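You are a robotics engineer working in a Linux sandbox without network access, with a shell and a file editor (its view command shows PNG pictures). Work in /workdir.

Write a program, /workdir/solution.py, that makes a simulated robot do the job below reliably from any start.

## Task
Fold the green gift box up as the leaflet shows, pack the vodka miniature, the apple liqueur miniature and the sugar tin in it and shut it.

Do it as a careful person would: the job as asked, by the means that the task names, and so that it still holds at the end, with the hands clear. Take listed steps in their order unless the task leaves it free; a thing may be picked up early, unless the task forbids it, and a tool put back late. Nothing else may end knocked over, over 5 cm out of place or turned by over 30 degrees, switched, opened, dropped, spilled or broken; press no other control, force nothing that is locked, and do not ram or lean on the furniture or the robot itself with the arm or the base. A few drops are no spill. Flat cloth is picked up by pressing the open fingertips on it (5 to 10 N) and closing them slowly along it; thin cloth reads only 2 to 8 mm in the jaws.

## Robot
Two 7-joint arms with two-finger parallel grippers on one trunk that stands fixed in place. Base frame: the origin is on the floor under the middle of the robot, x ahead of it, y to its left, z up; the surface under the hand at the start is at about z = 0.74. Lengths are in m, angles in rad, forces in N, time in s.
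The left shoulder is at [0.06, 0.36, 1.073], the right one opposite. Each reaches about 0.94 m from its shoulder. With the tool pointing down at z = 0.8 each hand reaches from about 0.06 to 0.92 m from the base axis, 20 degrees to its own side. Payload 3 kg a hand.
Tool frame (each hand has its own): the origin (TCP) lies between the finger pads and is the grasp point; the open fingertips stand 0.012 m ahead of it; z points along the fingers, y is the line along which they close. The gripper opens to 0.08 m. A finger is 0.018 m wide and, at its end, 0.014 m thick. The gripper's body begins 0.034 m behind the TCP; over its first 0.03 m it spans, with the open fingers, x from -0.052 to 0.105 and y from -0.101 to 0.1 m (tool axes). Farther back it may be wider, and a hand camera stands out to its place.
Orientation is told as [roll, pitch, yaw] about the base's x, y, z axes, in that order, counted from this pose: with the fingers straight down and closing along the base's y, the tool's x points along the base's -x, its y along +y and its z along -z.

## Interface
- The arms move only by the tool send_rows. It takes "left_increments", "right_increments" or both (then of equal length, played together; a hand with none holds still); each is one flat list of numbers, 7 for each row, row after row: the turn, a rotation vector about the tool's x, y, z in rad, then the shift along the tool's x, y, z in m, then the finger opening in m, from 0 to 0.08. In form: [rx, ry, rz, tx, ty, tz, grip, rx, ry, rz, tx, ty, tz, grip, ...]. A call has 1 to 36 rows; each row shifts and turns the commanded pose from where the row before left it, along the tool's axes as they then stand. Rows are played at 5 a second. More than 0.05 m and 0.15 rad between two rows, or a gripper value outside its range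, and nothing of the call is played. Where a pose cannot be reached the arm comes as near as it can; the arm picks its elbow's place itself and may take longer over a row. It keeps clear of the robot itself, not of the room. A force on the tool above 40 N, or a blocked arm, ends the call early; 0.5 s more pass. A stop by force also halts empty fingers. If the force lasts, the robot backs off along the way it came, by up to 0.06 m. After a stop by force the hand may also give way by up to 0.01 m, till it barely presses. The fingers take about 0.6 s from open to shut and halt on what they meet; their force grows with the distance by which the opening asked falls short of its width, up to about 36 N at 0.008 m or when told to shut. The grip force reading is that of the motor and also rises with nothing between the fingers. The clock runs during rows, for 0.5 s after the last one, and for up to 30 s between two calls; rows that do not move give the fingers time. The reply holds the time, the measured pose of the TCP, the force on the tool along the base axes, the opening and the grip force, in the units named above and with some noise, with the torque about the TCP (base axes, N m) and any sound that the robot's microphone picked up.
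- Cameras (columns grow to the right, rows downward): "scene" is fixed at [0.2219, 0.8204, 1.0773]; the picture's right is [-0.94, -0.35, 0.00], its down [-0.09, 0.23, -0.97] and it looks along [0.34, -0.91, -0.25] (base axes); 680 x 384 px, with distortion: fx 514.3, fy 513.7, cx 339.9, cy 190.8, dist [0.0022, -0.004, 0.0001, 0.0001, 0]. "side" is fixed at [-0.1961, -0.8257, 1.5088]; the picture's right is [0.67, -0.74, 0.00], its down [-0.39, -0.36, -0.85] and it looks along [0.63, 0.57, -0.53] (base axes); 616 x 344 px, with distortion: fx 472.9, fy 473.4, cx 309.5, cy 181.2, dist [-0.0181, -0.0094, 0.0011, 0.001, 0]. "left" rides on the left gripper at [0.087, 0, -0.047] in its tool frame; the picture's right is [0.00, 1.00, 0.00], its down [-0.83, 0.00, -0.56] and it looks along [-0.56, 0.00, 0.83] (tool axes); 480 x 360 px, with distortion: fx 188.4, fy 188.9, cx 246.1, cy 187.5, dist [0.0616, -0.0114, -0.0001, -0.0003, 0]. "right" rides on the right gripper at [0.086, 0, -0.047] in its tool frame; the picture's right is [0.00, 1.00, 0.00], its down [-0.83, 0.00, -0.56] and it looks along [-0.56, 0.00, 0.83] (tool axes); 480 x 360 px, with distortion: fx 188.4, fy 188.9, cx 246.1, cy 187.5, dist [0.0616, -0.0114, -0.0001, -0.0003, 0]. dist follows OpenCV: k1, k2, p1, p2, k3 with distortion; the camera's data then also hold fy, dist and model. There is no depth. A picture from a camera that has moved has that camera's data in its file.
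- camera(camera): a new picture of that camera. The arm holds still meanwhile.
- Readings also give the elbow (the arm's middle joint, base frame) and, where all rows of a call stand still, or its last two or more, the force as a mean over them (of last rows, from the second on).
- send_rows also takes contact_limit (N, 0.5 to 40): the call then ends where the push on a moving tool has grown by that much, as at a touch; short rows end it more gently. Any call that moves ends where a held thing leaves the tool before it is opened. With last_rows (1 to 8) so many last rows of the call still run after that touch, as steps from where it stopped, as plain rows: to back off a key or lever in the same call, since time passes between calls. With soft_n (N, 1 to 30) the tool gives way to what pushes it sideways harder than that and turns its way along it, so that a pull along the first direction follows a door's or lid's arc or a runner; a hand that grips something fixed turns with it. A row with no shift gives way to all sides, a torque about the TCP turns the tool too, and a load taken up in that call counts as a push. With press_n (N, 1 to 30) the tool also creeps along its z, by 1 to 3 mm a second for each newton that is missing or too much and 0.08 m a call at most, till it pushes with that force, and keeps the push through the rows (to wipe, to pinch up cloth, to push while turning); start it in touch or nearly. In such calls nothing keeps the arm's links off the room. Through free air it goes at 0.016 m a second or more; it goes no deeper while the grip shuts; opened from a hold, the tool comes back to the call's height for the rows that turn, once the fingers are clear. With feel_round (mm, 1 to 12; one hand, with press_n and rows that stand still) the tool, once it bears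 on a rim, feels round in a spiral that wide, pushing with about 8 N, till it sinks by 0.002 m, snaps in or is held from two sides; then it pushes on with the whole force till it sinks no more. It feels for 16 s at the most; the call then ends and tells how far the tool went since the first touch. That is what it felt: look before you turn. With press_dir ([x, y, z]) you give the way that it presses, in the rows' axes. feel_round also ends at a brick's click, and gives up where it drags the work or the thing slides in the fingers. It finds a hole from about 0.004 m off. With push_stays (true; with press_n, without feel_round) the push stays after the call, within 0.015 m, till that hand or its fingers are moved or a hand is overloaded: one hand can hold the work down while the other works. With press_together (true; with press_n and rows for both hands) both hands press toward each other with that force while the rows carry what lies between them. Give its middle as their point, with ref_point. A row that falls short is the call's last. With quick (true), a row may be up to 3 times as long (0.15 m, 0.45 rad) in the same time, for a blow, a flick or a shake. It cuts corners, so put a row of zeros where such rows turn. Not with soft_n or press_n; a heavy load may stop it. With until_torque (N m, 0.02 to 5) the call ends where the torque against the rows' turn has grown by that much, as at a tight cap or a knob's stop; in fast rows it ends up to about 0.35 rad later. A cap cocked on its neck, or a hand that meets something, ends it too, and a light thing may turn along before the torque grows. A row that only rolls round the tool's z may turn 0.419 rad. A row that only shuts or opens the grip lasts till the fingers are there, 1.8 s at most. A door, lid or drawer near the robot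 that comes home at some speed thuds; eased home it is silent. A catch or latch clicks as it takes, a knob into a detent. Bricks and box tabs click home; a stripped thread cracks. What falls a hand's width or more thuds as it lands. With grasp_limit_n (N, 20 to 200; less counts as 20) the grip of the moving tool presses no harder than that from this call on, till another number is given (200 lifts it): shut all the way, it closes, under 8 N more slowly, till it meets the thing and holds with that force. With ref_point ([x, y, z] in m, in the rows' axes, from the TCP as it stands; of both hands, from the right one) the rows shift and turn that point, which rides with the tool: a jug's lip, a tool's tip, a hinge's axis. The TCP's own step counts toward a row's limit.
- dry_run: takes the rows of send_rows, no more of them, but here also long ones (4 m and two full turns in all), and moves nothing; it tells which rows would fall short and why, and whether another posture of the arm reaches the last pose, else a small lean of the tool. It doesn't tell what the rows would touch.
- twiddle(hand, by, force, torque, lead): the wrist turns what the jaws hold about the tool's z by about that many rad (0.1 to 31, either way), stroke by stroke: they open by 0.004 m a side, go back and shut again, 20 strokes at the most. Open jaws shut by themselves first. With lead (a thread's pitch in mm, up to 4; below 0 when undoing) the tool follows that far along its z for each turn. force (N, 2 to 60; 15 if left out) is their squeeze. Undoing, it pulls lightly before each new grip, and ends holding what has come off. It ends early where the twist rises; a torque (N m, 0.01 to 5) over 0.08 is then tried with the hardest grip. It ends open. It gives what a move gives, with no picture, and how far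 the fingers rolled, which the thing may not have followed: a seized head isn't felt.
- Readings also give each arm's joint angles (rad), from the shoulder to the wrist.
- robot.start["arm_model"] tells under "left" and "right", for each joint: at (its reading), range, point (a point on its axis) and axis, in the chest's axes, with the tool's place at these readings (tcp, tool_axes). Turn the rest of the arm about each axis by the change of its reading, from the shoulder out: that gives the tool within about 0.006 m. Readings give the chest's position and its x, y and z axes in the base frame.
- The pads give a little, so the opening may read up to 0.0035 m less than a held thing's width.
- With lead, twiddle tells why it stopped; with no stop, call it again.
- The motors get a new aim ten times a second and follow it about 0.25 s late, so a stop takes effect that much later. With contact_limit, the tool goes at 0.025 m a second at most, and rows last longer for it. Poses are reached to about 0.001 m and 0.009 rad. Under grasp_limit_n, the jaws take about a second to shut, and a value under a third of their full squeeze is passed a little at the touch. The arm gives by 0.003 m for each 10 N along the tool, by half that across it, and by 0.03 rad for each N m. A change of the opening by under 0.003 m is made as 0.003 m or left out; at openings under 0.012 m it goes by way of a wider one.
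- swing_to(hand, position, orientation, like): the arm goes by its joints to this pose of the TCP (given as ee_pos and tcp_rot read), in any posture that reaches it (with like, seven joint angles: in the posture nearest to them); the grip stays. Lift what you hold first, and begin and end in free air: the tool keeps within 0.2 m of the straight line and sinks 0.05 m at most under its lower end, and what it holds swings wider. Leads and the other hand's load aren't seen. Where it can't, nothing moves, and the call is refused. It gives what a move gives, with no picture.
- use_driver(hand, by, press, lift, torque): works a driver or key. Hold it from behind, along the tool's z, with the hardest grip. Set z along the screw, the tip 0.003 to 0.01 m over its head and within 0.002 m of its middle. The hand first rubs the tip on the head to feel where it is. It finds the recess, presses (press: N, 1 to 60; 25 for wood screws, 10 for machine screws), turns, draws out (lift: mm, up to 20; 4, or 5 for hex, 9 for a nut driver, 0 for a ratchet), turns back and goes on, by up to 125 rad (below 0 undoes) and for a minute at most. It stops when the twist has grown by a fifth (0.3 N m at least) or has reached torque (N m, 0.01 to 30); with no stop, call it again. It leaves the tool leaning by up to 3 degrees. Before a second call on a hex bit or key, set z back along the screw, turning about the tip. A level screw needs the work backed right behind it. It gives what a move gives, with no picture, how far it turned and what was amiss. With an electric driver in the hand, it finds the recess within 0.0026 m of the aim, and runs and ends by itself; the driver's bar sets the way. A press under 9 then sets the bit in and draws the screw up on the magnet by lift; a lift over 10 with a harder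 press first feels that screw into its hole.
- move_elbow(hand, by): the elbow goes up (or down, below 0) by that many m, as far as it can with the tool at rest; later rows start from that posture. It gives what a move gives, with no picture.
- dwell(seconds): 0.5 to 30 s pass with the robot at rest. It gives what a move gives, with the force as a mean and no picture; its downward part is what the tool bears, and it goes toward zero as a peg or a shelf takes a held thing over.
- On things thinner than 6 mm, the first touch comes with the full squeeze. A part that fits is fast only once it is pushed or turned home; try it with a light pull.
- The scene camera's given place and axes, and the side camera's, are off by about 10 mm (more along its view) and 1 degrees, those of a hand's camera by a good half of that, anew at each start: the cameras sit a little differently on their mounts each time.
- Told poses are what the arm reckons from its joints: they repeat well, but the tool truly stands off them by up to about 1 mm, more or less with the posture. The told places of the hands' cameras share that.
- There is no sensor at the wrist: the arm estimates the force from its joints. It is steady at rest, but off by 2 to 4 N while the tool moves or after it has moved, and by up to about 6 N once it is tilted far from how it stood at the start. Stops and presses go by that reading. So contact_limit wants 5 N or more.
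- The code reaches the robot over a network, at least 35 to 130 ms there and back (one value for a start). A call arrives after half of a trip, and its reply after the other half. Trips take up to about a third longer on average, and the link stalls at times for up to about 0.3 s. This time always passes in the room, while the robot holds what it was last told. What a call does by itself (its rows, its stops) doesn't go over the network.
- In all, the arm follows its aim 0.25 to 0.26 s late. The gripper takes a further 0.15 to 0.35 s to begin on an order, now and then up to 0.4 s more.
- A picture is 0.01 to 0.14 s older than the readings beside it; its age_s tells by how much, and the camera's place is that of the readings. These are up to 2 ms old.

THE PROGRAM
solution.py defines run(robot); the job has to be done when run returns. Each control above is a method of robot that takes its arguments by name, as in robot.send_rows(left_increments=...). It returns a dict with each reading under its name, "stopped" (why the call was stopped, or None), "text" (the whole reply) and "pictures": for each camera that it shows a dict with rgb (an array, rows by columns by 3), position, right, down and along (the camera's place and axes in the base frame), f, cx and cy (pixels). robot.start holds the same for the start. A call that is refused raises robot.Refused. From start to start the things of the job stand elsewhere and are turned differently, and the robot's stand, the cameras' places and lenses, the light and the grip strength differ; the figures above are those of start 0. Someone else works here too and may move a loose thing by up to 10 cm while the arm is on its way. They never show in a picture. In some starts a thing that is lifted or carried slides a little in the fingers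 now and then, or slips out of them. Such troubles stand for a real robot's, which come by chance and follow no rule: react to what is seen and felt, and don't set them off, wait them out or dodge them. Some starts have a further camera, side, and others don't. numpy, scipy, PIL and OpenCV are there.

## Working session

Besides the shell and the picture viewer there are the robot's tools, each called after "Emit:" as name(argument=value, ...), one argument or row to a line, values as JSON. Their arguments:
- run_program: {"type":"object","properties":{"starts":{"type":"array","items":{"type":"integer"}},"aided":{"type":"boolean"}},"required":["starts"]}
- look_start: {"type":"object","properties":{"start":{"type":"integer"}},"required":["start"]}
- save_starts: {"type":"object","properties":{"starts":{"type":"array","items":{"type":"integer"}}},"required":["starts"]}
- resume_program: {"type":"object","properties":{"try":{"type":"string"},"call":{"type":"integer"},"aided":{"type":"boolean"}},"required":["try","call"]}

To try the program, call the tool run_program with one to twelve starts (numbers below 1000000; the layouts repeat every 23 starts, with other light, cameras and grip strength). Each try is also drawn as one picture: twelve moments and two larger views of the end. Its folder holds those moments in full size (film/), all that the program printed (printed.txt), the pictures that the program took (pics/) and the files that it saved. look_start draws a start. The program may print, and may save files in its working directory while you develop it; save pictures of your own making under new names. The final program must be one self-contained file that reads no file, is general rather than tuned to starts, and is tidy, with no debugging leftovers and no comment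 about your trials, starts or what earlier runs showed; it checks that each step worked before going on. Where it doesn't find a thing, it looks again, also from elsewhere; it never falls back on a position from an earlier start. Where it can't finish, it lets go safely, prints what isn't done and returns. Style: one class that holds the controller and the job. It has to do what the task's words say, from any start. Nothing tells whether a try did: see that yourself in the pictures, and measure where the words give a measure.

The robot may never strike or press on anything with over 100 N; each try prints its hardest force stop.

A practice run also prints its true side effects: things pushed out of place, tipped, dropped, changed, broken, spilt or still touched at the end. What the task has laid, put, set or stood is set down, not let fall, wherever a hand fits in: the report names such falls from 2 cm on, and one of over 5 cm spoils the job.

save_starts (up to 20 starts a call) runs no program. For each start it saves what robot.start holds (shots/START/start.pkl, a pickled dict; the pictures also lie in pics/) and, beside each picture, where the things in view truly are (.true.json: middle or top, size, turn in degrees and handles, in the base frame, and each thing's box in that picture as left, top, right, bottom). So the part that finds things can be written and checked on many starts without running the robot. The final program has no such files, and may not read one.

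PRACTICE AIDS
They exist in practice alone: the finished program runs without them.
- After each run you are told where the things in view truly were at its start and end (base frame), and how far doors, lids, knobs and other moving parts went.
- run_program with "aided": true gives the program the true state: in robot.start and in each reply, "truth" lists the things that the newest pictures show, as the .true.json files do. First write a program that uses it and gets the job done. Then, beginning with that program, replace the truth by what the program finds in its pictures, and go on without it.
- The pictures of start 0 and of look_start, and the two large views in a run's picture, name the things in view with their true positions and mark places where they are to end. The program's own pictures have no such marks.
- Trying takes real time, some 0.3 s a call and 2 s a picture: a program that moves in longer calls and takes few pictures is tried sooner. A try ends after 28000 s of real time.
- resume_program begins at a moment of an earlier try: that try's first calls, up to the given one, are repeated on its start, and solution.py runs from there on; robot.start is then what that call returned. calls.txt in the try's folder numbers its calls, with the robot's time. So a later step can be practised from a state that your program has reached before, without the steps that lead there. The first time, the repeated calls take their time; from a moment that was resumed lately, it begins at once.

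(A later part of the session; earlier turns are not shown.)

```bash
cd /workdir && sed -n 420,840p dev/main.py
```

```text
            c, s = polar(angle)
            x, y = (100, -62.3) + np.interp(angle, (90, 140), (34, 46)) * polar(angle) + (1.5 + 14 * abs(c)) * np.array([s, -c])
            return corner(side, x, y, z)

        hand = hand_of(side)
        self.move(hand, corner(side, 85, -97, 100), corner(side, 85, -97, 42), jaws=0)
        self.move(hand, *[at(a) for a in steps(-50, target, 12)], speed=90)
        self.wait(7)
        self.move(hand, *[at(a) for a in steps(135, 65, 18)], at(65, 100), watching(side))

    def fold_ears(self, side):
        hand = hand_of(side)
        self.watch(hand + ' back ear', hand + ' front ear')
        self.hold_front(-side)
        self.look()
        self.crease(hand + ' back ear', 82, 88, partial(self.overbend_back_ear, side))
        self.crease(hand + ' front ear', 82, 88, partial(self.overbend_front_ear, side))
        if side > 0:
            self.start_side(side)
        self.leave_front(-side)

    def start_side(self, side):
        """Bends a side far enough for a finger to get behind it."""
        def at(angle):
            x, z = (103.4, 1.5) + 112 * polar(angle)
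            return corner(side, x, -5, z)

        hand, wall = hand_of(side), hand_of(side) + ' wall'
        if self.angle(wall) < 18:
            self.get_under(side, 234, -5, 58)
            self.move(hand, *[at(a) for a in steps(16, 64, 8)], speed=90)
            self.wait(3)
            self.move(hand, *[at(a) for a in steps(56, 32, 8)], corner(side, 235, -5, 70), corner(side, 235, -5, 140), watching(side))
            self.shape.update({wall: 27, hand + ' top': 8})
            self.look(wall, hand + ' top')
        if self.angle(wall) < 18:
            raise Trouble(f'the {wall} did not come up')

    def raise_back(self):
        """Raises the back wall by its left ear, in two grips, and keeps hold of it."""
        def swing_up(start, end, lean):
            self.move('left', ear_grip(start, ear, lean, 50), ear_grip(start, ear, lean), jaws=30)
            self.pinch('left', 'back ear')
            self.move('left', *[ear_grip(a, np.interp(a - start, (0, 25), (ear, 65)), lean) for a in steps(start + 5, end, 6)], speed=90)

        ear, end = self.angle('left back ear'), 89
        self.come_in(-1, ear_grip(self.angle('back'), ear, 35 if self.angle('back') < 18 else 60, 90), jaws=30)
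        if self.angle('back') < 18:
            swing_up(self.angle('back'), 60, 35)
            self.wait(5)
            self.move('left', *[ear_grip(a, np.interp(a, (30, 45), (ear, 65)), 35) for a in steps(55, 28, 5)], speed=90)
            self.let_go('left')
            self.move('left', ear_grip(28, ear, 35, 50))
            self.shape['back'] = 25
            self.look('back')
            if self.angle('back') < 18:
                raise Trouble('the back wall did not come up')
        swing_up(self.angle('back'), end, 60)
        self.leave_front(1)
        self.shape.update({'back': 88, 'left back ear': 65})
        for _ in range(3):
            self.look('back')
            if self.angle('back') > 86.5:
                return
            end += min(89 - self.angle('back'), 10)
            self.move('left', ear_grip(end, 65, 60), speed=40)
        raise Trouble('the back wall does not stand upright')

    def roll_side(self, side):
        """Rolls a side up and over its ears."""
        def finger(x, z, width, lean, back=0.0):
            return pose((side * x, 0, z), ry(side * lean) @ ALONG, (0, side * (width / 2 + back), 12))

        def push(wall, top):
            x, z = on_inner_wall(wall, top, 43)
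            return finger(max(x, on_inner_wall(wall, top, 61)[0]), z, 44, 12, 14)

        def shove(x):
            return finger(x, 44, -80, 40)

        hand = hand_of(side)
        if self.angle(hand + ' wall') < 38:
            self.come_in(side, finger(245, 42, 44, 12, 14), jaws=44)
            self.move(hand, *[push(*a) for a in ((20, 2), (30, 2), (42, 4), (55, 6), (70, 10), (84, 15), (88, 25), (90, 35), (90, 45))], speed=65)
            tops = steps(50, 80, 5)
        else:  # a side that has sprung back stays curled, so the outer finger has to lead
            self.come_in(side, shove(210), jaws=80)
            self.move(hand, shove(106), speed=50)
            tops = steps(65, 80, 5)
        self.shape.update({hand + ' wall': 50, hand + ' top': 50, hand + ' inner': 55})
        points = [on_inner_wall(90, top, 29 + (top - 45) / 5) for top in tops]
        self.move(hand, *[finger(x, z, 109 - x, np.interp(top, (55, 80), (12, 0))) for top, (x, z) in zip(tops, points)],
                  jaws=[109 - x for x, _ in points], speed=20)
        self.latch_side(side)
        self.seat_side(side)

    def latch_side(self, side):
        """Squeezes and rocks a rolled side. Leaning outward lifts its tabs off the floor, leaning inward drives them into their slots."""
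        hand, squeeze = hand_of(side), partial(astride, side)
        self.move(hand, shift(x=-side * 4) @ squeeze(-9), jaws=30, speed=60)
        self.move(hand, jaws=0)
        for _ in range(8):
            self.move(hand, squeeze(-9), squeeze(1))
            if self.width(hand) < 9.6:
                break
        for _ in range(4):
            self.move(hand, squeeze(-14))
            if self.clicks < 2:
                self.move(hand, jaws=15)
                self.move(hand, squeeze(-10, 29), speed=20)
            if self.clicks >= 2:
                return
            self.move(hand, squeeze(-5))
            self.move(hand, jaws=0)
        raise Trouble(f'the tabs of the {hand} side did not click in')

    def seat_side(self, side):
        """Presses the palm on a latched side, harder each time, until it has sunk home or bears a firm push."""
        hand = hand_of(side)
        self.move(hand, jaws=15)
        self.move(hand, astride(side, 0), astride(side, 0, 30), speed=20)
        proud = self.measured(hand)[2, 3]
        for depth in (7, 9, 11, 13):
            self.move(hand, astride(side, 0, proud - TABLE - depth), speed=15)
            if self.measured(hand)[2, 3] < proud - 1.4 or self.state[hand + '_ft_force'][2] > 23:
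                break
        self.move(hand, astride(side, 0))
        self.let_go(hand, 40, 65)
        self.move(hand, shift(x=side * 60) @ astride(side, 0, 142))

    def roll_right_side(self):
        self.watch('back', 'right wall', 'right top', 'right inner')
        self.hold_front(1, 70)
        self.look()
        self.raise_back()
        self.roll_side(1)
        self.move('left', *[hinge((-100, 61.6, 0), rz(a)) @ self.local('left') for a in (7, 15)], speed=90)
        self.let_go('left', 20)
        self.move('left', pose((-108, -3, 85), ALONG), pose((-150, -3, 125), ALONG))

    def roll_left_side(self):
        self.watch('left back ear', 'left wall', 'left top', 'left inner')
        self.hold_front(1, 70)
        self.look()
        self.start_side(-1)
        self.roll_side(-1)
        self.leave_front(1)

    def close_side(self, hand, roll):
        """A side is closed for good once both its tabs have been heard to click."""
        if self.clicks < 2:
            roll()
        fixed = {f'{hand} {crease}': 90 for crease in ('wall', 'top', 'inner', 'back ear', 'front ear')}
        self.shape.update({'left back ear': 86, **fixed})
        self.loose = [name for name in self.loose if name not in fixed]

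    # ------------------------------------------------------------------ packing

    def card(self):
        poses = placed(self.shape)[RIM_PANEL]
        return np.einsum('nij,nj->ni', poses[:, :3, :2], RIM_POINT) + poses[:, :3, 3]

    def best_grip(self, name, leaning):
        """The hand and the grip, in the gift's frame, that keep clear of everything with the least turn; first, by how much they fail to."""
        thing = self.gifts[name]
        others = [moved(T, GIFTS[other].form.solid) for other, T in self.gifts.items() if other != name]
        obstacles = np.concatenate([self.card(), moved(self.leaflet, TENT), *others])
        hand, options = 'left' if thing[1, 3] > self.shape['y'] else 'right', []
        for upright in GIFTS[name].form.grips:
            for roll, pitch in product((0, -14, 14), (0, -20, 20)) if leaning else [(0, 0)]:
                grip = shift(z=abs(roll) / 2) @ upright @ pose((0, 0, 0), rx(roll) @ ry(pitch))
                way = [shift(z=z) @ thing @ grip for z in (0, 70, 160, 310)]
                fault = max(max(6 - clearance(T, 64, obstacles), strain(hand, T)) for T in way)
                options.append((fault, abs(roll) + abs(pitch) + 10 * way[0][0, 0], hand, grip))
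        fault, _, hand, grip = min(options, key=lambda option: option[:2])
        return fault, hand, grip

    def pick(self, name, leaning=False):
        """Takes a gift off the table. Returns the hand and the gift's pose in it."""
        fault, hand, grip = self.best_grip(name, leaning)
        if fault > 20:
            raise Trouble(f'there is no room for a hand at the {name}')
        idle = 1 if hand == 'left' else -1
        self.fly(hand_of(idle), pose((500, self.shape['y'] - idle * 420, 0), rz(60 * idle) @ DOWN))
        self.fly(hand, self.gifts[name] @ grip)
        for height in (180, 70, 45, 110, 70):
            expected, target = self.gifts[name], self.gifts[name] @ grip
            above = shift(z=height) @ target
            self.play({hand: [raised(above, self.aim[hand][2, 3]), above]}, {hand: 80})
            seen = self.spot(name, self.views(hand))
            grip = min(grip, hinge(grip[:3, 3], rz(180)) @ grip, key=lambda other: apart(target, self.gifts[name] @ other, 50))
            if apart(target, self.gifts[name] @ grip, 50) > 35:
                raise Trouble(f'the {name} is no longer where it was')
            if seen and height < 120 and apart(expected, self.gifts[name], 50) < 8:
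                break
        else:
            raise Trouble(f'the {name} is not clearly seen')
        self.play({hand: [shift(z=z) @ self.gifts[name] @ grip for z in (35, 0)]}, {hand: 64}, speed=80)
        self.pinch(hand, name, GIFTS[name].form.width)
        self.play({hand: [shift(z=35) @ self.aim[hand]]})
        return hand, inverse(grip)

    def in_hand(self, hand, held):
        """Where the gift lies in the hand now, since it may have slid or tipped between the pads."""
        name = self.holding[hand]
        found = fit_gift(GIFTS[name], self.views(hand), self.shape, self.whites,
                         lambda x, z, pitch: self.measured(hand) @ pose((x, 0, z), ry(pitch)) @ held, [(0, 0, 0)], (2, 2, 4))
        return held if found is None else inverse(self.measured(hand)) @ found

    def set_down(self, hand, held, place, axes, lowest):
        """Lowers the gift until it touches down with its middle over a place, lets go and rises."""
        form = GIFTS[self.holding[hand]].form
        bottom = moved(pose((0, 0, 0), axes) @ held, form.solid)[:, 2].min()
        down = raised(pose(place - (*(axes @ held[:3, 3])[:2], bottom), axes), lowest)
        self.play({hand: [raised(down, self.aim[hand][2, 3]), shift(z=26) @ down]})
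        self.check_grip(hand, form.width)
        self.touch_down(hand, down)
        self.let_go(hand, self.width(hand) + 9)
        out = self.aim[hand] @ shift(z=-30)
        self.play({hand: [out, shift(z=70) @ out]})

    def put_aside(self, name, keep_off, distance):
        """Lays a gift on the nearest free part of the table that is this far from some points."""
        hand, held = self.pick(name, leaning=True)
        thing = self.gifts[name]
        spots = moved(self.table, [(x, y, 0) for x in range(70, 560, 10) for y in range(45, 1200, 10)])
        others = [T[:3, 3] for other, T in self.gifts.items() if other != name]
        reach = np.linalg.norm((spots - SHOULDERS[hand])[:, :2], axis=1)
        faults = [least - cKDTree(np.array(points)[:, :2]).query(spots[:, :2])[0]
                  for points, least in ((keep_off, distance), (moved(self.leaflet, TENT), 120), (others, 115))]
        fault = np.maximum(np.max(faults + [340 - reach, reach - 680], axis=0), 0)
        spot = spots[np.argmin(20 * fault + np.linalg.norm(spots - thing[:3, 3], axis=1))]
        axes = rz(-yaw_of(self.aim[hand] @ pose((0, 0, 0), DOWN))) @ self.aim[hand][:3, :3]
        self.play({hand: [pose((*spot[:2], self.aim[hand][2, 3]), self.aim[hand][:3, :3])]})
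        self.set_down(hand, self.in_hand(hand, held), spot, axes, TABLE + inverse(held)[2, 3])
        if not self.spot(name, self.views(hand)):
            raise Trouble(f'the {name} is not where it was laid')

    def in_box(self, name):
        return moved(inverse(self.box) @ self.gifts[name], GIFTS[name].form.solid)

    def packed(self, name):
        return (np.abs(self.in_box(name)[:, :2]) < (102, 68)).all()

    def free_slot(self, name):
        """Which of the three places side by side in the box the other gifts leave most free."""
        x, y, _ = np.concatenate([self.in_box(other) for other in GIFTS if other != name]).T
        return min(GIFTS[name].slots, key=lambda slot: np.sum((np.abs(x - 50 * slot) < 23) & (np.abs(y) < 60)))

    def pack(self, name):
        self.seek(name)
        self.look()
        if self.packed(name):
            return
        if self.best_grip(name, False)[0] > 0:
            self.put_aside(name, self.card(), 135)
        hand, held = self.pick(name)
        slot, here = self.free_slot(name), self.local(hand)
        out = np.sign(here[0, 3]) * 275
        axes = ry(-12 * slot) @ ALONG
        detour = [pose((out, here[1, 3], here[2, 3]), here[:3, :3]), pose((out, 0, here[2, 3]), here[:3, :3])]
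        self.move(hand, *detour, pose((out, -15, here[2, 3]), ALONG), pose((0.64 * out, -15, 108), axes))
        self.look()
        held = self.in_hand(hand, held)
        self.set_down(hand, held, moved(self.box, (50 * slot, 3 * abs(slot), 4)), self.box[:3, :3] @ axes, TABLE + (26 if slot else 36))
        self.move(hand, pose((50 * slot, -15, 150), ALONG), jaws=80)
        if not self.spot(name, self.views(hand), 3) or not self.packed(name):
            raise Trouble(f'the {name} is not seen in the box')

    # ------------------------------------------------------------------ shutting

    def tuck_grip(self, side, out=0.0, **angles):
        return self.panel('tuck', **angles) @ pose((side * 30, 286 + out, 1.5), rx(-90) @ outward(side))

    def hold_tuck(self, side):
        hand = hand_of(side)
        self.come_in(side, self.tuck_grip(side, 75), jaws=50)
        if self.look() > 12:
            raise Trouble('the box is no longer where it was')
        self.move(hand, self.tuck_grip(side, 50), self.tuck_grip(side))
        self.pinch(hand, 'tuck flap')

    def overbend_wing(self, side, target):
        def at(angle):
            place = self.panel(hand + ' wing', **{hand + ' wing': angle}) @ shift(side * 128, 192)
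            return pose(place[:3, 3] - place[:3, 2] * (np.abs(place[:3, 2] @ axes[:, :2]) @ (9, 14)), axes, (0, 0, 12))

        hand, axes = hand_of(side), rz(-side * 15) @ ry(side * 60) @ ALONG
        self.come_in(side, shift(x=side * 70, z=40) @ at(-25), jaws=0)
        self.move(hand, shift(x=side * 45) @ at(-25), at(-25))
        self.move(hand, *[at(a) for a in steps(-15, target, 12)], speed=90)
        self.wait(7)
        self.move(hand, *[at(a) for a in steps(140, 65, 18)], shift(x=side * 110, z=60) @ at(65))

    def fold_wing(self, side):
        wing, holder = hand_of(side) + ' wing', hand_of(-side)
        self.watch(wing, 'lid')
        self.hold_tuck(-side)
        self.crease(wing, 76, 91, partial(self.overbend_wing, side))
        self.let_go(holder, 40, 70)

    def hold_wall(self):
        down = pose((-105, 0, 66), outward(-1, 38), (-3, 0, 12))
        self.move('left', shift(x=-40, z=40) @ down, shift(x=-10, z=15) @ down, shift(z=4) @ down, jaws=70)
        self.move('left', shift(z=-7) @ down, speed=15)

    def leave_wall(self):
        self.move('left', self.local('left') @ shift(z=-60), watching(-1))

    def overbend_tuck(self, target):
        """Bends the tuck flap in the jaws. The lid leans back meanwhile, so that the hand clears the front wall."""
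        def at(angle, out=0.0):
            return self.tuck_grip(1, out, lid=np.interp(angle, (65, 100), (self.angle('lid'), -10)), tuck=min(angle, 100))

        self.hold_tuck(1)
        self.hold_wall()
        self.move('right', *[at(a) for a in steps(self.angle('tuck'), target, 8)], speed=120)
        self.wait(7)
        self.move('right', *[at(a) for a in steps(target - 8, 58, 8)])
        self.let_go('right', 40)
        self.move('right', at(58, 50), shift(z=60) @ at(30, 50))
        self.leave_wall()

    def open_lid(self):
        """Pushes a lid that has sprung back upright again, by the edge of its tuck flap."""
        def at(lid):
            return pose(moved(self.panel('tuck', lid=lid), (20, 300, 1.5)), rx(15) @ outward(1), (0, -14, 0))

        first = shift(y=-18) @ at(self.angle('lid'))
        self.hold_wall()
        self.move('right', shift(x=200, z=50) @ first, shift(z=50) @ first, first, jaws=0)
        self.move('right', *[at(a) for a in steps(self.angle('lid'), -14, 8)], speed=60)
        self.wait(7)
        self.move('right', shift(y=-30) @ at(-14), shift(y=-30, z=60) @ at(-14))
        self.leave_wall()
        self.shape['lid'] = 0
        self.watch('lid', 'tuck')
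        if self.angle('lid') > 20:
            raise Trouble('the lid does not stand open')

    def on_lid(self, lid, tilt, width, reach=49.0):
        """The rear fingertip on the lid this far from its crease, and the hand tilted forward from square to it."""
        return self.panel('lid', lid=lid) @ pose((0, 124.6 + reach, 0), rx(180 + tilt) @ outward(1), (0, -width / 2, 12))

    def tuck_in(self):
        """Takes the lid down by its corner, wedged between the fingertips, and steers the tuck flap in behind the front wall."""
        def wedge(lid):
            tuck = 111 - (111 - self.angle('tuck')) * np.interp(lid, (self.angle('lid'), 56), (1, 0)) ** 1.5
            front = moved(self.panel('tuck', lid=lid, tuck=tuck), (0, 287, 0))
            depth = moved(inverse(self.panel('lid', lid=lid)), front)[2] - 1
            tilt = np.degrees(np.arcsin(depth / 70)) + self.angle('back') + lid - 180
            return pose(front, rx(max(tilt, -20)) @ outward(1), (0, 35, 12))

        self.hold_wall()
        self.move('right', raised(self.local('right'), 270), shift(z=45) @ wedge(self.angle('lid')), jaws=70)
        if self.look() > 12:
            raise Trouble('the box is no longer where it was')
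        entered = 157 - self.angle('back')
        self.move('right', *[wedge(a) for a in steps(self.angle('lid'), entered, 5)], speed=70)
        self.shape.update({'lid': 40, 'tuck': 62})
        handover = ((2, 26, 73), (5, 16, 76), (8, 6, 80), (11, -1, 80))
        self.move('right', *[self.on_lid(entered + more, tilt, width) for more, tilt, width in handover], jaws=[width for *_, width in handover], speed=120)
        self.move('right', *[self.on_lid(a, -1, 80) for a in steps(entered + 11, entered + 22, 4)], speed=40)
        self.wait(5)
        self.play({'right': [shift(z=50) @ self.aim['right']]})
        self.leave_wall()

    def shut_lid(self):
        self.watch('lid', 'tuck')
        if self.angle('lid') < 66:
            if self.angle('lid') > 20:
                self.open_lid()
            self.crease('tuck', 42, 60, self.overbend_tuck, ['lid'])
            self.tuck_in()
            self.shape.update({'back': 91, 'lid': 89, 'tuck': 90})
            self.watch('lid', 'tuck')
        if self.angle('lid') < 66:
            raise Trouble('the tuck flap did not go in')
        self.move('right', shift(z=70) @ self.on_lid(80, 6, 0, 92), self.on_lid(self.angle('lid') - 6, 6, 0, 92), jaws=0)
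        self.move('right', self.on_lid(182.5 - self.angle('back'), 6, 0, 92), speed=20)
        self.wait(5)
        self.play({'right': [shift(z=120) @ self.aim['right']]})
        self.wait(5)
        self.watch('lid')
        if self.angle('back') + self.angle('lid') < 175:
            raise Trouble('the lid does not stay shut')

    # ------------------------------------------------------------------ the job

    def agenda(self):
        return [('find the things', self.survey), ('lay the blank out', self.lay_out), ('raise the front wall', self.raise_front),
                *[(f'fold the {hand_of(side)} ears in', partial(self.fold_ears, side)) for side in (1, -1)],
                ('raise the back and close the right side', partial(self.close_side, 'right', self.roll_right_side)),
                ('close the left side', partial(self.close_side, 'left', self.roll_left_side)),
                *[(f'pack the {name}', partial(self.pack, name)) for name in GIFTS],
                *[(f'bend the {hand_of(side)} wing', partial(self.fold_wing, side)) for side in (1, -1)], ('shut the lid', self.shut_lid)]

    def attempt(self, what, step):
        self.clicks = self.setbacks = 0
        while self.setbacks < 6:
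            try:
                step()
                return True
            except (Trouble, ValueError, cv2.error) as trouble:
                print(f'Could not {what}: {trouble}')
                self.setbacks += 1
                self.back_off()
        return False

    def run(self):
        todo = self.agenda()
        while todo and self.attempt(*todo[0]):
            todo.pop(0)
        print('Not done: ' + '; '.join(what for what, _ in todo) if todo else 'The box is folded, packed and shut.')


def run(robot):
    GiftBox(robot).run()
```

```bash
cd /workdir; cat dev/z5.py; cat exp.sh st.sh; cat dev/gifteval.py
```

```text
def experiment(c):
    real_in_hand = c.in_hand
    todo = {}
    def in_hand(hand, held):
        held = real_in_hand(hand, held); name = c.holding[hand]
        if name in todo and 'aside' not in c.where():
            x = todo.pop(name)
            if x is not None:
                T = c.local(hand); c.move(hand, pose((np.sign(T[0, 3]) * x, -15 + (176 - x) / 12, T[2, 3]), T[:3, :3]))
            c.move(hand, jaws=c.width(hand) + 6)
            raise Trouble('dropped on purpose')
        return held
    c.in_hand = in_hand
    todo.update(zip(GIFTS, DROPS))
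    for name in GIFTS:
        print(name, c.attempt(name, partial(c.pack, name)))
DROPS = (None, None, None)
#!/bin/bash
# usage: ./exp.sh RUN STEP file.py : practice build whose run() is replaced by the experiment in file.py (gets c = Dev with state loaded)
./st.sh $1 $2
cat >> solution.py <<'PY'
def run(robot):
    c = Dev(robot); st = pickle.loads(base64.b64decode(RESUME)); st.pop('_done'); c.__dict__.update(st); c.fails = 0
    c.aim = {h: c.measured(h) for h in HANDS}; c.jaws = {h: 0.0 if c.width(h) < 4 else round(c.width(h)) for h in HANDS}
    experiment(c)
PY
cat $3 >> solution.py
#!/bin/bash
# usage: [UNTIL=n] [TRUST=1] [FAILS=n] ./st.sh [run step_done]   (practice build);  ./st.sh final  (clean build)
cd /workdir
if [ "$1" = final ]; then cat dev/vis.py dev/main.py > solution.py; exit; fi
python3 - "$@" <<'PY'
import sys, glob, base64, pickle, os
res = 'None'
if len(sys.argv) > 2:
    f = glob.glob(f'runs/{sys.argv[1]}/**/after_{sys.argv[2]}.pkl', recursive=True)[0]
    raw = open(f, 'rb').read(); res = repr(base64.b64encode(raw).decode()); print('resume', f.split('/')[1], 'call', pickle.loads(raw)['n'])
src = open('dev/vis.py').read() + open('dev/main.py').read().split('\n\ndef run(robot):')[0]
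g = os.environ.get
open('solution.py', 'w').write(src + open('dev/wrap.py').read() + f"\nRESUME = {res}\nUNTIL = {g('UNTIL')}\nTRUST = {g('TRUST', 0)}\nFAILS = {g('FAILS', 99)}\n")
PY
"""python3 dev/gifteval.py 'run glob' ... : single-view gift fits against the truth (views of pick/seek/pack/put_aside, and in_hand)"""
import sys, time, warnings; warnings.simplefilter('ignore'); sys.path.insert(0,'/workdir/dev')
from data import *
from crops import gift_pose
from multiprocessing import Pool
cv2.setNumThreads(1)
def one(run):
    fs=sorted(glob.glob(f'/workdir/runs/{run}/**/after_*.pkl',recursive=True))
    if not fs: return []
    st=pickle.load(open(fs[0],'rb')); out=[]; seen=set()
    V=[view(o) for o in load(run)[:10]]; st['table']=find_table(V[:2],st['shape']); st['whites']={h:table_colour([v for v in V if v['name']==h],st['shape'],st['table']) for h in HANDS}
    for o in load(run):
        for name,g in GIFTS.items():
            if not (name in o['tag'] or ('lay' in o['tag'] and 'sugar' in name and ('pick' in o['by'] or 'aside' in o['by']))) or 'look' in o['by']: continue
            t=o['truth'].get(name)
            if not t or t['at']!=o['n'] or o['camera'] not in HANDS: continue
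            v=view(o); H=v['hands'][o['camera']][0]
            if 'in_hand' in o['by']:
                true=moved(inverse(H),np.array(t['centre'])*1e3)
                held=min((inverse(G) for G in g.form.grips),key=lambda h: abs(wrap(yaw_of(H@h)-t['yaw'])))
                if 'aside' in o['by'] and g.slots[0]: continue
                T=fit_gift(g,[v],o['shape'],st['whites'],lambda x,z,p: H@pose((x,0,z),ry(p))@held,[(0,0,0)],(2,2,4))
                out.append((run,o['n'],name[:5],'held',99 if T is None else np.linalg.norm(moved(inverse(H)@T,(0,0,10))-true),0)); continue
            G=gift_pose(o,name)
            if G is None: continue
            e=eye_of(v,o['shape']); d=np.linalg.norm(e[:3,3]-G[:3,3]); key=(name,tuple((H[:3,3]/15).round()),tuple((G[:2,3]/10).round()))
            if d>560 or key in seen or not in_frame(v,project(v,e,moved(G,g.form.solid))).all() or behind_hands(v,e,G[None,:3,3])[0]: continue
            seen.add(key); T=find_gift(g,[v],o['shape'],st['table'],st['whites'],3 if G[2,3]>741.5 else 0)
            kind='far' if d>330 else 'box' if G[2,3]>741.5 else 'near'
            out.append((run,o['n'],name[:5],kind)+((99,0) if T is None else (np.linalg.norm((T-G)[:2,3]),abs(wrap(yaw_of(T)-yaw_of(G))) if g.slots[0] else 0)))
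    return out
if __name__=='__main__':
    runs=[d.split('/')[-1] for a in sys.argv[1:] for d in sorted(glob.glob('/workdir/runs/'+a))]; t0=time.time()
    R=sum(Pool(2).map(one,runs,1),[])
    for kind in ('far','near','box','held'):
        print(kind,end=': ')
        for nm in ('vodka','apple','sugar'):
            A=np.array([r[4:] for r in R if r[3]==kind and r[2]==nm]).reshape(-1,2); ok=A[:,0]<12
            if ok.any(): print(nm,len(A),'bad',(~ok).sum(),'mean',A[ok].mean(0).round(1),'max',A[ok].max(0).round(1),end=' | ')
        print()
    print([(r[0][:3]+r[0][9:],r[1],r[2],r[3],round(r[4]),round(r[5])) for r in R if r[4]>=(12 if r[3]=='far' else 5) or r[5]>10],round(time.time()-t0))
```

```bash
cd /workdir && ls runs | tail -32; for r in runs/07[6-9]* runs/08*; do echo "== $r"; grep -h "Could not" $r/printed.txt | cut -c1-200; done; ls runs/080_start219 runs/082*; cat dev/wrap.py
```

```text
075_start108
075_start110
075_start111
075_start119
075_start122
075_start124
075_start126
076_start200
076_start201
076_start202
076_start203
076_start204
076_start211
077_start205
077_start206
077_start207
077_start208
077_start209
077_start210
078_start212
078_start213
078_start214
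078_start215
078_start216
078_start217
079_start108
080_start201
080_start216
080_start218
080_start219
081_start219
082_start219
== runs/076_start200
== runs/076_start201
Could not fold the right ears in: stopped in row 7 (left hand): the held thing left the tool; the commanded pose is now the measured one
Could not fold the right ears in: stopped in row 13 (right hand): the force on the tool passed its limit at 43 N (the readings are from after the stop); the commanded pose is now the measured one
Could not fold the left ears in: stopped in row 10 (left hand): the force on the tool passed its limit at 48 N (the readings are from after the stop); the commanded pose is now the measured one
== runs/076_start202
== runs/076_start203
Could not raise the front wall: the front wall did not come up
Could not pack the vodka miniature: stopped in row 20 (right hand): the held thing left the tool; the commanded pose is now the measured one
== runs/076_start204
== runs/076_start211
== runs/077_start205
== runs/077_start206
Could not fold the right ears in: stopped in row 8 (left hand): the held thing left the tool; the commanded pose is now the measured one
== runs/077_start207
== runs/077_start208
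== runs/077_start209
Could not pack the sugar tin: stopped in row 18 (left hand): the held thing left the tool; the commanded pose is now the measured one
== runs/077_start210
Could not pack the vodka miniature: stopped in row 5 (right hand): the held thing left the tool; the commanded pose is now the measured one
== runs/078_start212
Could not pack the vodka miniature: stopped in row 23 (right hand): the held thing left the tool; the commanded pose is now the measured one
Could not bend the right wing: the right wing does not stay folded
== runs/078_start213
== runs/078_start214
Could not pack the sugar tin: the sugar tin is not between the fingers
== runs/078_start215
== runs/078_start216
== runs/078_start217
== runs/079_start108
== runs/080_start201
Could not fold the right ears in: stopped in row 13 (right hand): the force on the tool passed its limit at 43 N (the readings are from after the stop); the commanded pose is now the measured one
Could not fold the left ears in: stopped in row 10 (left hand): the force on the tool passed its limit at 44 N (the readings are from after the stop); the commanded pose is now the measured one
Could not close the left side: the left wall did not come up
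== runs/080_start216
== runs/080_start218
== runs/080_start219
== runs/081_start219
== runs/082_start219
Could not vodka miniature: dropped on purpose
Could not vodka miniature: the vodka miniature is no longer where it was
Could not vodka miniature: the vodka miniature is no longer where it was
Could not vodka miniature: the vodka miniature is no longer where it was
Could not vodka miniature: the vodka miniature is no longer where it was
Could not vodka miniature: the vodka miniature is no longer where it was
Could not apple liqueur miniature: stopped in row 6 (right hand): the held thing left the tool; the commanded pose is now the measured one
Could not apple liqueur miniature: dropped on purpose
Could not apple liqueur miniature: a pose was out of reach
Could not apple liqueur miniature: a pose was out of reach
Could not apple liqueur miniature: a pose was out of reach
Could not apple liqueur miniature: a pose was out of reach
Could not sugar tin: a pose was out of reach
Could not sugar tin: a pose was out of reach
Could not sugar tin: a pose was out of reach
Could not sugar tin: a pose was out of reach
Could not sugar tin: dropped on purpose
Could not sugar tin: the sugar tin is not between the fingers
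runs/080_start219:
after_0.pkl
after_1.pkl
after_2.pkl
after_3.pkl
after_4.pkl
after_5.pkl
after_6.pkl
calls.txt
film
film.png
log.txt
pics
printed.txt
solution.py
views.pkl

runs/082_start219:
calls.txt
film
film.png
log.txt
pics
printed.txt
solution.py
views.pkl


# ---- practice wrapper (never part of the final file)
import pickle, base64, time, traceback
np.set_printoptions(precision=1, suppress=True, linewidth=200)
SHORT = {'front': 'F', 'back': 'B', 'tuck': 'tuck', 'lid': 'lid'}
for _s in HANDS: SHORT.update({f'{_s} {a}': _s[0] + b for a, b in (('front ear', 'fe'), ('back ear', 'be'), ('wall', 'o'), ('top', 't'), ('inner', 'i'), ('wing', 'w'))})
def mine(k):
    for a, b in (('front wall', 'front'), ('back wall', 'back'), ('tuck flap', 'tuck'), ('outer wall', 'wall'), ('wall top', 'top'), ('inner wall', 'inner'), ('lid wing', 'wing')): k = k.replace(a, b)
    return k
def log(*a):
    with open('log.txt', 'a') as f: print(*a, file=f)
class Dev(GiftBox):
    def __init__(s, robot):
        s.n = 0; s.truth = {}; s.tag = ''; s.fails = 0
        super().__init__(robot); s.take(robot.start)
    def take(s, rep):
        t = rep.get('truth')
        if t:
            if isinstance(t, dict): t = t.get('things', t)
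            for x in t: s.truth[x['name'].replace('green gift box ', '')] = dict(x, at=s.n)
    def call(s, control, **a):
        s.n += 1; r = super().call(control, **a)
        if control == 'camera':
            s.take(r)
            with open('views.pkl', 'ab') as f: pickle.dump(dict(n=s.n, camera=a['camera'], state={k: v for k, v in s.state.items() if k not in ('pictures', 'text', 'truth', 'arm_model')}, truth=dict(s.truth), tag=s.tag, shape=dict(s.shape), loose=list(s.loose), changed=getattr(s, 'changed', None), by=s.where()), f)
        else:
            B = s.box if 'x' in s.shape else np.eye(4)
            log(f'#{s.n} {s.where()}', *[f"{h[0]} {(inverse(B) @ s.measured(h))[:3, 3].round(1 if 'seat' in s.where() else 0)} w={s.width(h):.1f} F={np.round(B[:3, :3].T @ s.state[h + '_ft_force']).astype(int)}" for h in HANDS], r.get('stopped') or '', *re.findall('heard.*', r.get('text', '')), *[l + str(np.round([s.state[h + '_joint angles'] for h in HANDS], 2).tolist()) for l in r.get('text', '').split('\n') if 'short' in l or 'reach' in l])
        return r
    def play(s, *a, **k):
        super().play(*a, **k)
        if s.truth and s.where().endswith('tuck_in') and s.aim['right'][2, 3] < TABLE + 120:
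            s.call('camera', camera='scene'); t = s.true_shape(); log(f'#{s.n} TUCK', (inverse(s.box) @ on_table(t['x'], t['y'], t['yaw']))[:2, 3], {k: t[k] for k in ('lid', 'tuck', 'front') if k in t})
    def where(s):
        return '/'.join([f.name for f in traceback.extract_stack() if f.name in GiftBox.__dict__ and f.name not in ('run', 'attempt', 'call', 'send', 'play', 'move', 'views')][-3:])
    def true_shape(s):
        b = s.truth['green gift box']; c = np.array(b['centre']); yaw = b['yaw']; num = []
        for k, off in (('tuck flap', 90), ('lid', 90), ('back wall', 90), ('left inner wall', 180), ('right inner wall', 0), ('left wall top', 180), ('right wall top', 0), ('left outer wall', 180), ('right outer wall', 0), ('front wall', -90)):
            if k in s.truth and 'pivot' in s.truth[k] and s.truth[k]['at'] == b['at']:
                v = np.array(s.truth[k]['pivot']) - c; d = wrap(np.degrees(np.arctan2(v[1], v[0])) - off - yaw)
                if abs(d) < 1 and np.linalg.norm(v[:2]) > 0.1: num.append(d)
        return dict({mine(k): v['now'] for k, v in s.truth.items() if 'now' in v and v['at'] >= s.n - 2}, x=c[0] * 1e3, y=c[1] * 1e3, yaw=yaw + (np.mean(num) if num else 0))
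    def look(s, *changed, views=None):
        s.changed = changed; views = views or s.views(); s.changed = None; keep = {}
        real = globals()['track']
        def spy(*a): keep['r'] = real(*a); return keep['r']
        globals()['track'] = spy; t0 = time.process_time()
        try: return super().look(*changed, views=views)
        except Trouble:
            if not TRUST: raise
            return 0
        finally:
            globals()['track'] = real; r = keep['r']; e = r.shape
            if s.truth:
                t = s.true_shape()
                log(f"#{s.n} LOOK {s.where()} {r.share:.2f} {time.process_time() - t0:.1f}s d={np.array([wrap(e[k] - t[k]) for k in PLACE])}", *[f"{SHORT[k]}={t[k]:.1f}{e.get(k, 0) - t[k]:+.1f}" for k in SHORT if k in t and (k in changed or abs(e.get(k, 0) - t[k]) > 2.5)])
                if TRUST: s.shape.update(t)
            else: log(f"#{s.n} LOOK {s.where()} {r.share:.2f} {np.array([e[k] for k in PLACE])}", *[f"{SHORT[k]}={e.get(k, 0):.1f}" for k in s.loose])
    def spot(s, name, views, z=0.0):
        ok = super().spot(name, views, z); t = s.truth.get(name)
        log(f'#{s.n} SPOT {name[:5]}', ok and (s.gifts[name][:2, 3], round(yaw_of(s.gifts[name]))), t and (np.array(t['centre']) * 1e3, t['yaw'], t['tilt'])); return ok
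    def in_hand(s, hand, held):
        r = super().in_hand(hand, held); t = s.truth.get(s.holding[hand])
        log(f'#{s.n} HELD', held[:3, 3], r[:3, 3], np.degrees(twist(held, r)), t and (moved(inverse(s.measured(hand)), np.array(t['centre']) * 1e3), t['tilt'])); return r
    def back_off(s):
        print(f'  (call {s.n})'); s.fails += 1
        if s.fails > FAILS: s.call('camera', camera='scene'); s.views(); raise StopIteration
        super().back_off()
def run(robot):
    c = Dev(robot); first = 0
    if RESUME:
        st = pickle.loads(base64.b64decode(RESUME)); first = st.pop('_done') + 1; c.__dict__.update(st); c.fails = 0
    try:
        for i, (what, step) in list(enumerate(c.agenda()))[first:]:
            c.tag = what; log('==', i, what)
            if not c.attempt(what, step): print('GAVE UP', what); break
            pickle.dump(dict({k: v for k, v in c.__dict__.items() if k not in ('robot', 'state')}, _done=i), open(f'after_{i}.pkl', 'wb'))
            if i == UNTIL: break
    except StopIteration: pass
    print(f'ended at step {i}, call {c.n}, t={c.state["clock"]}')
```

```bash
cd /workdir && cat dev/dry.py; cat dev/gm.py; cat dev/data.py | head -50
```

```text
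"""Kinematic dry run of vis.py + main.py with ideal vision: reach errors, arm-arm and arm-box distances."""
import re, sys, os, traceback, types; sys.path.insert(0,'/workdir/dev')
import numpy as np, fake, geo, rooms
m=types.ModuleType('m'); exec(open('/workdir/dev/vis.py').read()+open('/workdir/dev/main.py').read(),m.__dict__)
m.K=float(os.environ.get('K',1))
class Dry(m.GiftBox):
    def call(s,control,**a):
        k=len(s.robot.log); r=super().call(control,**a); s.clicks+=1
        w='/'.join([f.name for f in traceback.extract_stack() if f.name in m.GiftBox.__dict__ and f.name not in ('run','attempt','call','send','play','move')][-3:])
        if s.leaflet is not None:
            for h in m.HANDS:
                c=m.clearance(s.aim[h],s.jaws[h],m.moved(s.leaflet,m.TENT))
                if c<10: s.robot.log.append(f'leaflet {h} {c:.0f}')
        s.robot.log[k:]=[w+' '+l for l in s.robot.log[k:]]; return r
    def views(s,*h): return []
    def look(s,*c,views=None): return 0
    def spot(s,*a): return True
    def in_hand(s,hand,held): return held
    def pinch(s,hand,name,t=3): s.move(hand,jaws=t); s.holding[hand]=name
    def survey(s):
        r=rooms.room(s.n); s.shape,s.table,s.leaflet,s.gifts=dict(r['shape']),r['table'],r['leaflet'],dict(r['gifts']); s.overview(); s.overview(1)
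    def pry_front(s): super().pry_front(); s.shape['front']=28
    def set_down(s,hand,held,place,axes,lowest):
        name=s.holding[hand]; super().set_down(hand,held,place,axes,lowest); s.gifts[name]=m.on_table(*place[:2],m.yaw_of(m.pose((0,0,0),axes)@held))
    def pick(s,name,leaning=False):
        f,h,g=s.best_grip(name,leaning)
        if f>0 or leaning: s.robot.log.append(f'pick {name} leaning={leaning} fault {f:.0f} tilt {np.degrees(np.arccos(-g[2,2])):.0f}')
        return super().pick(name,leaning)
for n in sys.argv[1:] if __name__=="__main__" else []:
    f=fake.Fake(int(n)); d=Dry(f); d.n=int(n); d.run(); print(n,'calls',f.n,'t %.0f'%f.t,np.round([d.shape[k] for k in m.PLACE]),end='')
    seen={}
    for l in f.log:
        if ('roll_side' in l or 'latch_side' in l) and 'err 0' in l and "body', 'b" in l: continue
        k=l.split()[0].split('/')[-1]; g=re.search(r'err (\d+) near \((?:np.float64\()?([\d.]+).*low \(([-\d.]+)',l)
        if g: a=seen.setdefault(k,[0,99,99]); a[:]=max(a[0],int(g[1])),min(a[1],int(float(g[2]))),min(a[2],int(float(g[3])))
        else: seen[(k+' ' if 'body' in l else '')+l.split(' ',1)[1][:50].replace('body ','')]=''
    print('   ',*[f'{k}{v}' for k,v in seen.items()])
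"""python3 dev/gm.py RUN:gift:n ... -> masks and fit"""
import sys, warnings; warnings.simplefilter('ignore'); sys.path.insert(0,'/workdir/dev')
from data import *
from crops import gift_pose
ims=[]; S=200
for a in sys.argv[1:]:
    run,name,n=a.split(':'); run=run[:3]+'_start'+run[3:]; name=ITEMS[name]; g=GIFTS[name]; O=load(run)
    st=pickle.load(open(f'/workdir/runs/{run}/after_0.pkl','rb')); V=[view(o) for o in O[:10]]; st['table']=find_table(V[:2],st['shape']); st['whites']={h:table_colour([v for v in V if v['name']==h],st['shape'],st['table']) for h in HANDS}
    o=[o for o in O if o['n']==int(n)][0]
    v=view(o); e=eye_of(v,o['shape']); G=gift_pose(o,name); w=st['whites'][v['name']]
    T=find_gift(g,[v],o['shape'],st['table'],st['whites'],3 if G[2,3]>741.5 else 0)
    col=tinted(v,w,g.hues,g.saturation); m=np.dstack([col,glare_in(v,w,col),v['rgb'].sum(-1)<.75*w.sum()]).astype('u1')*200
    P=project(v,e,moved(G,g.form.solid)); c=(P.min(0)+P.max(0))/2; z=S/2/(np.ptp(P,axis=0).max()*0.8); M=np.array([[z,0,S/2-z*c[0]],[0,z,S/2-z*c[1]]]); two=[]
    for src in (np.uint8(v['rgb'][...,::-1]),m):
        im=cv2.warpAffine(src,M,(S,S))
        for X,cl in ((G,(255,255,255)),(T,(0,255,255))):
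            if X is not None and src is m:
                for pts in [cv2.convexHull(np.float32(project(v,e,moved(X,g.form.body))))[:,0]]+[project(v,e,moved(X,l)) for l in g.form.labels]: cv2.polylines(im,[np.int32((pts-c)*z+S/2)],True,cl,1)
        two.append(im)
    ims.append(np.vstack(two))
while len(ims)%7 and len(ims)>7: ims.append(ims[0]*0)
cv2.imwrite('/workdir/v/m.png',np.vstack([np.hstack(ims[i:i+7]) for i in range(0,len(ims),7)]))
import sys, glob, json, pickle, cv2, numpy as np
sys.path.insert(0, '/workdir/dev')
from vis import *
def mine(k):
    for a, b in (('front wall', 'front'), ('back wall', 'back'), ('tuck flap', 'tuck'), ('outer wall', 'wall'), ('wall top', 'top'), ('inner wall', 'inner'), ('lid wing', 'wing')): k = k.replace(a, b)
    return k
def true_box(t):
    b = t['green gift box']; c = np.array(b['centre']); yaw = b['yaw']; num = []
    for k, off in (('tuck flap', 90), ('lid', 90), ('back wall', 90), ('left inner wall', 180), ('right inner wall', 0), ('left wall top', 180), ('right wall top', 0), ('left outer wall', 180), ('right outer wall', 0), ('front wall', -90)):
        if k in t and 'pivot' in t[k] and t[k].get('at') == b.get('at'):
            v = np.array(t[k]['pivot']) - c
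            d = (np.degrees(np.arctan2(v[1], v[0])) - off - yaw + 180) % 360 - 180
            if abs(d) < 1 and np.linalg.norm(v) > 0.1: num.append(d)
    if num: yaw += np.mean(num)
    return pose([c[0] * 1e3, c[1] * 1e3, TABLE], rz(yaw))
def picture(f):
    p = {k: np.array(v) if isinstance(v, list) else v for k, v in json.load(open(f[:-4] + '.json')).items()}
    p['rgb'] = cv2.imread(f)[..., ::-1].copy(); return p
def load(run):
    d = glob.glob(f'/workdir/runs/{run}')[0]; out = []
    with open(glob.glob(d + '/**/views.pkl', recursive=True)[0], 'rb') as f:
        while True:
            try: out.append(pickle.load(f))
            except EOFError: break
    fs = [f for f in sorted(glob.glob(d + '/pics/*.png'), key=lambda f: int(f.split('/')[-1].split('_')[0])) if '/000_' not in f][-len(out):]
    for o, f in zip(out, fs):
        assert o['camera'] in f.split('/')[-1]
        o['file'] = f
        if 'green gift box' in o['truth']: o['true'] = true_box(o['truth']); o['folds'] = {mine(k): v['now'] for k, v in o['truth'].items() if 'now' in v}
    return out
def hands_of(st):
    return {h: (pose(np.array(st[h + '_ee_pos']) * 1e3, Rotation.from_euler('xyz', st[h + '_tcp_rot']).as_matrix() @ DOWN), st[h + '_grip_width'] * 1e3) for h in HANDS}
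def view(o): return make_view(o['camera'], picture(o['file']), hands_of(o['state']))
def shape_of(o):
    T = o['true']; return dict(o['folds'], x=T[0, 3], y=T[1, 3], yaw=np.degrees(np.arctan2(T[1, 0], T[0, 0])))
def draw(v, shape, z=2):
    im = cv2.resize(np.clip(v['rgb'][..., ::-1], 0, 255).astype('u1'), None, fx=z, fy=z, interpolation=cv2.INTER_CUBIC)
    panel, local, pixel, normal, backed, size = edges_in(v, shape)
    if not len(panel): return im
    off, clear = find_edges(v, pixel, normal, backed, 2)
    for p, n, b, o, c in zip(pixel, normal, backed, off, clear):
        q = (p + .5) * z - .5; good = c > .3 and abs(o) < 1.5
        cv2.line(im, tuple((q * 16).astype(int)), tuple(((q + 3 * n) * 16).astype(int)), ((0, 255, 255) if not b else (255, 255, 0)) if good else ((0, 0, 255) if not b else (255, 0, 255)), 1, cv2.LINE_AA, 4)
    return im
import os
RUN58 = (26, 43, 42, 11, 5, 46, 39, 44)
ITEMS = {'vodka': 'vodka miniature', 'apple': 'apple liqueur miniature', 'tin': 'sugar tin'}
def mounts(run):
    f = f'/tmp/mounts_{run}.pkl'
    if os.path.exists(f): return pickle.load(open(f, 'rb'))
```

```bash
cd /workdir && for r in 076_start203 077_start209 077_start210 078_start212; do echo == $r; grep -n -B3 -A1 "left the tool" runs/$r/calls.txt | cut -c1-260; done; grep -n "left the tool" runs/0[67]*/log.txt runs/08*/log.txt | grep -E "pack|aside|pick|set_down" | cut -c1-200; sed -n 1,60p runs/082_start219/log.txt | cut -c1-200 | grep -E "SPOT|HELD|LOOK"
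```

```text
== 076_start203
== 077_start209
== 077_start210
== 078_start212
runs/064_start20/log.txt:101:#306 pack l [-415   64  330] w=80.0 F=[2 0 0] r [280  57  52] w=25.6 F=[1 3 4] stopped in row 5 (right hand): the held thing left the tool; the commanded pose is now the m
runs/069_start3/log.txt:307:#346 pack l [-416   64  330] w=80.1 F=[-1 -1  0] r [ 306 -127   52] w=0.0 F=[ 2 -1 -1] stopped in row 8 (right hand): the held thing left the tool; the commanded pose is no
runs/074_start104/log.txt:277:#311 pack l [-190  -15  105] w=34.8 F=[0 1 0] r [421  16 330] w=79.4 F=[0 1 0] stopped in row 13 (left hand): the held thing left the tool; the commanded pose is now the 
runs/082_start219/log.txt:89:#324 pack l [-420.   41.  330.] w=79.8 F=[1 1 0] r [275.  15.  52.] w=0.0 F=[-2  1 -1] stopped in row 6 (right hand): the held thing left the tool; the commanded pose is n
#227 SPOT vodka (array([ 389.8, -343.7]), 101) (array([ 390., -343.,  750.]), 102.0, 0)
#229 LOOK pack/look 0.80 0.1s d=[ 0.2  0.3 -0.1] rt=86.9+3.1
#233 SPOT vodka (array([ 392.2, -343.2]), 102) (array([ 390., -343.,  750.]), 102.0, 0)
#235 SPOT vodka (array([ 391.1, -343.9]), 103) (array([ 390., -343.,  750.]), 102.0, 0)
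#241 LOOK pack/look 0.80 0.1s d=[ 0.8  1.6 -0. ] rt=86.9+3.1
#242 HELD [ 6.  0. 18.] [ 4.7 -0.  22.7] [ 0.5 -0.   0. ] (array([ 7.1,  0.8, 10.5]), 12)
#252 SPOT vodka (array([ 450.6, -150.6]), 120) (array([ 449., -151.,  750.]), -63.0, 180)
#254 LOOK pack/look 0.84 0.1s d=[ 0.1 -0.3 -0.1] rt=86.9+3.1
#258 SPOT vodka (array([ 462. , -132.7]), 166) (array([ 449., -151.,  750.]), -63.0, 180)
#264 SPOT vodka (array([ 447. , -148.6]), 118) (array([ 449., -151.,  750.]), -63.0, 180)
#266 LOOK pack/look 0.74 0.1s d=[ 2.3 -0.1 -0.2] rt=86.9+3.1
#270 SPOT vodka (array([ 469.8, -116.2]), 173) (array([ 449., -151.,  750.]), -63.0, 180)
#276 SPOT vodka (array([ 475.8, -126.9]), 162) (array([ 449., -151.,  750.]), -63.0, 180)
#278 LOOK pack/look 0.62 0.1s d=[-0.9 -2.2 -0.4] rt=86.9+3.1
#282 SPOT vodka (array([ 444.8, -162.3]), -22) (array([ 449., -151.,  750.]), -63.0, 180)
#288 SPOT vodka (array([ 450.9, -151.8]), 123) (array([ 449., -151.,  750.]), -63.0, 180)
#290 LOOK pack/look 0.86 0.1s d=[ 0.1  0.3 -0.1] rt=86.9+3.1
```

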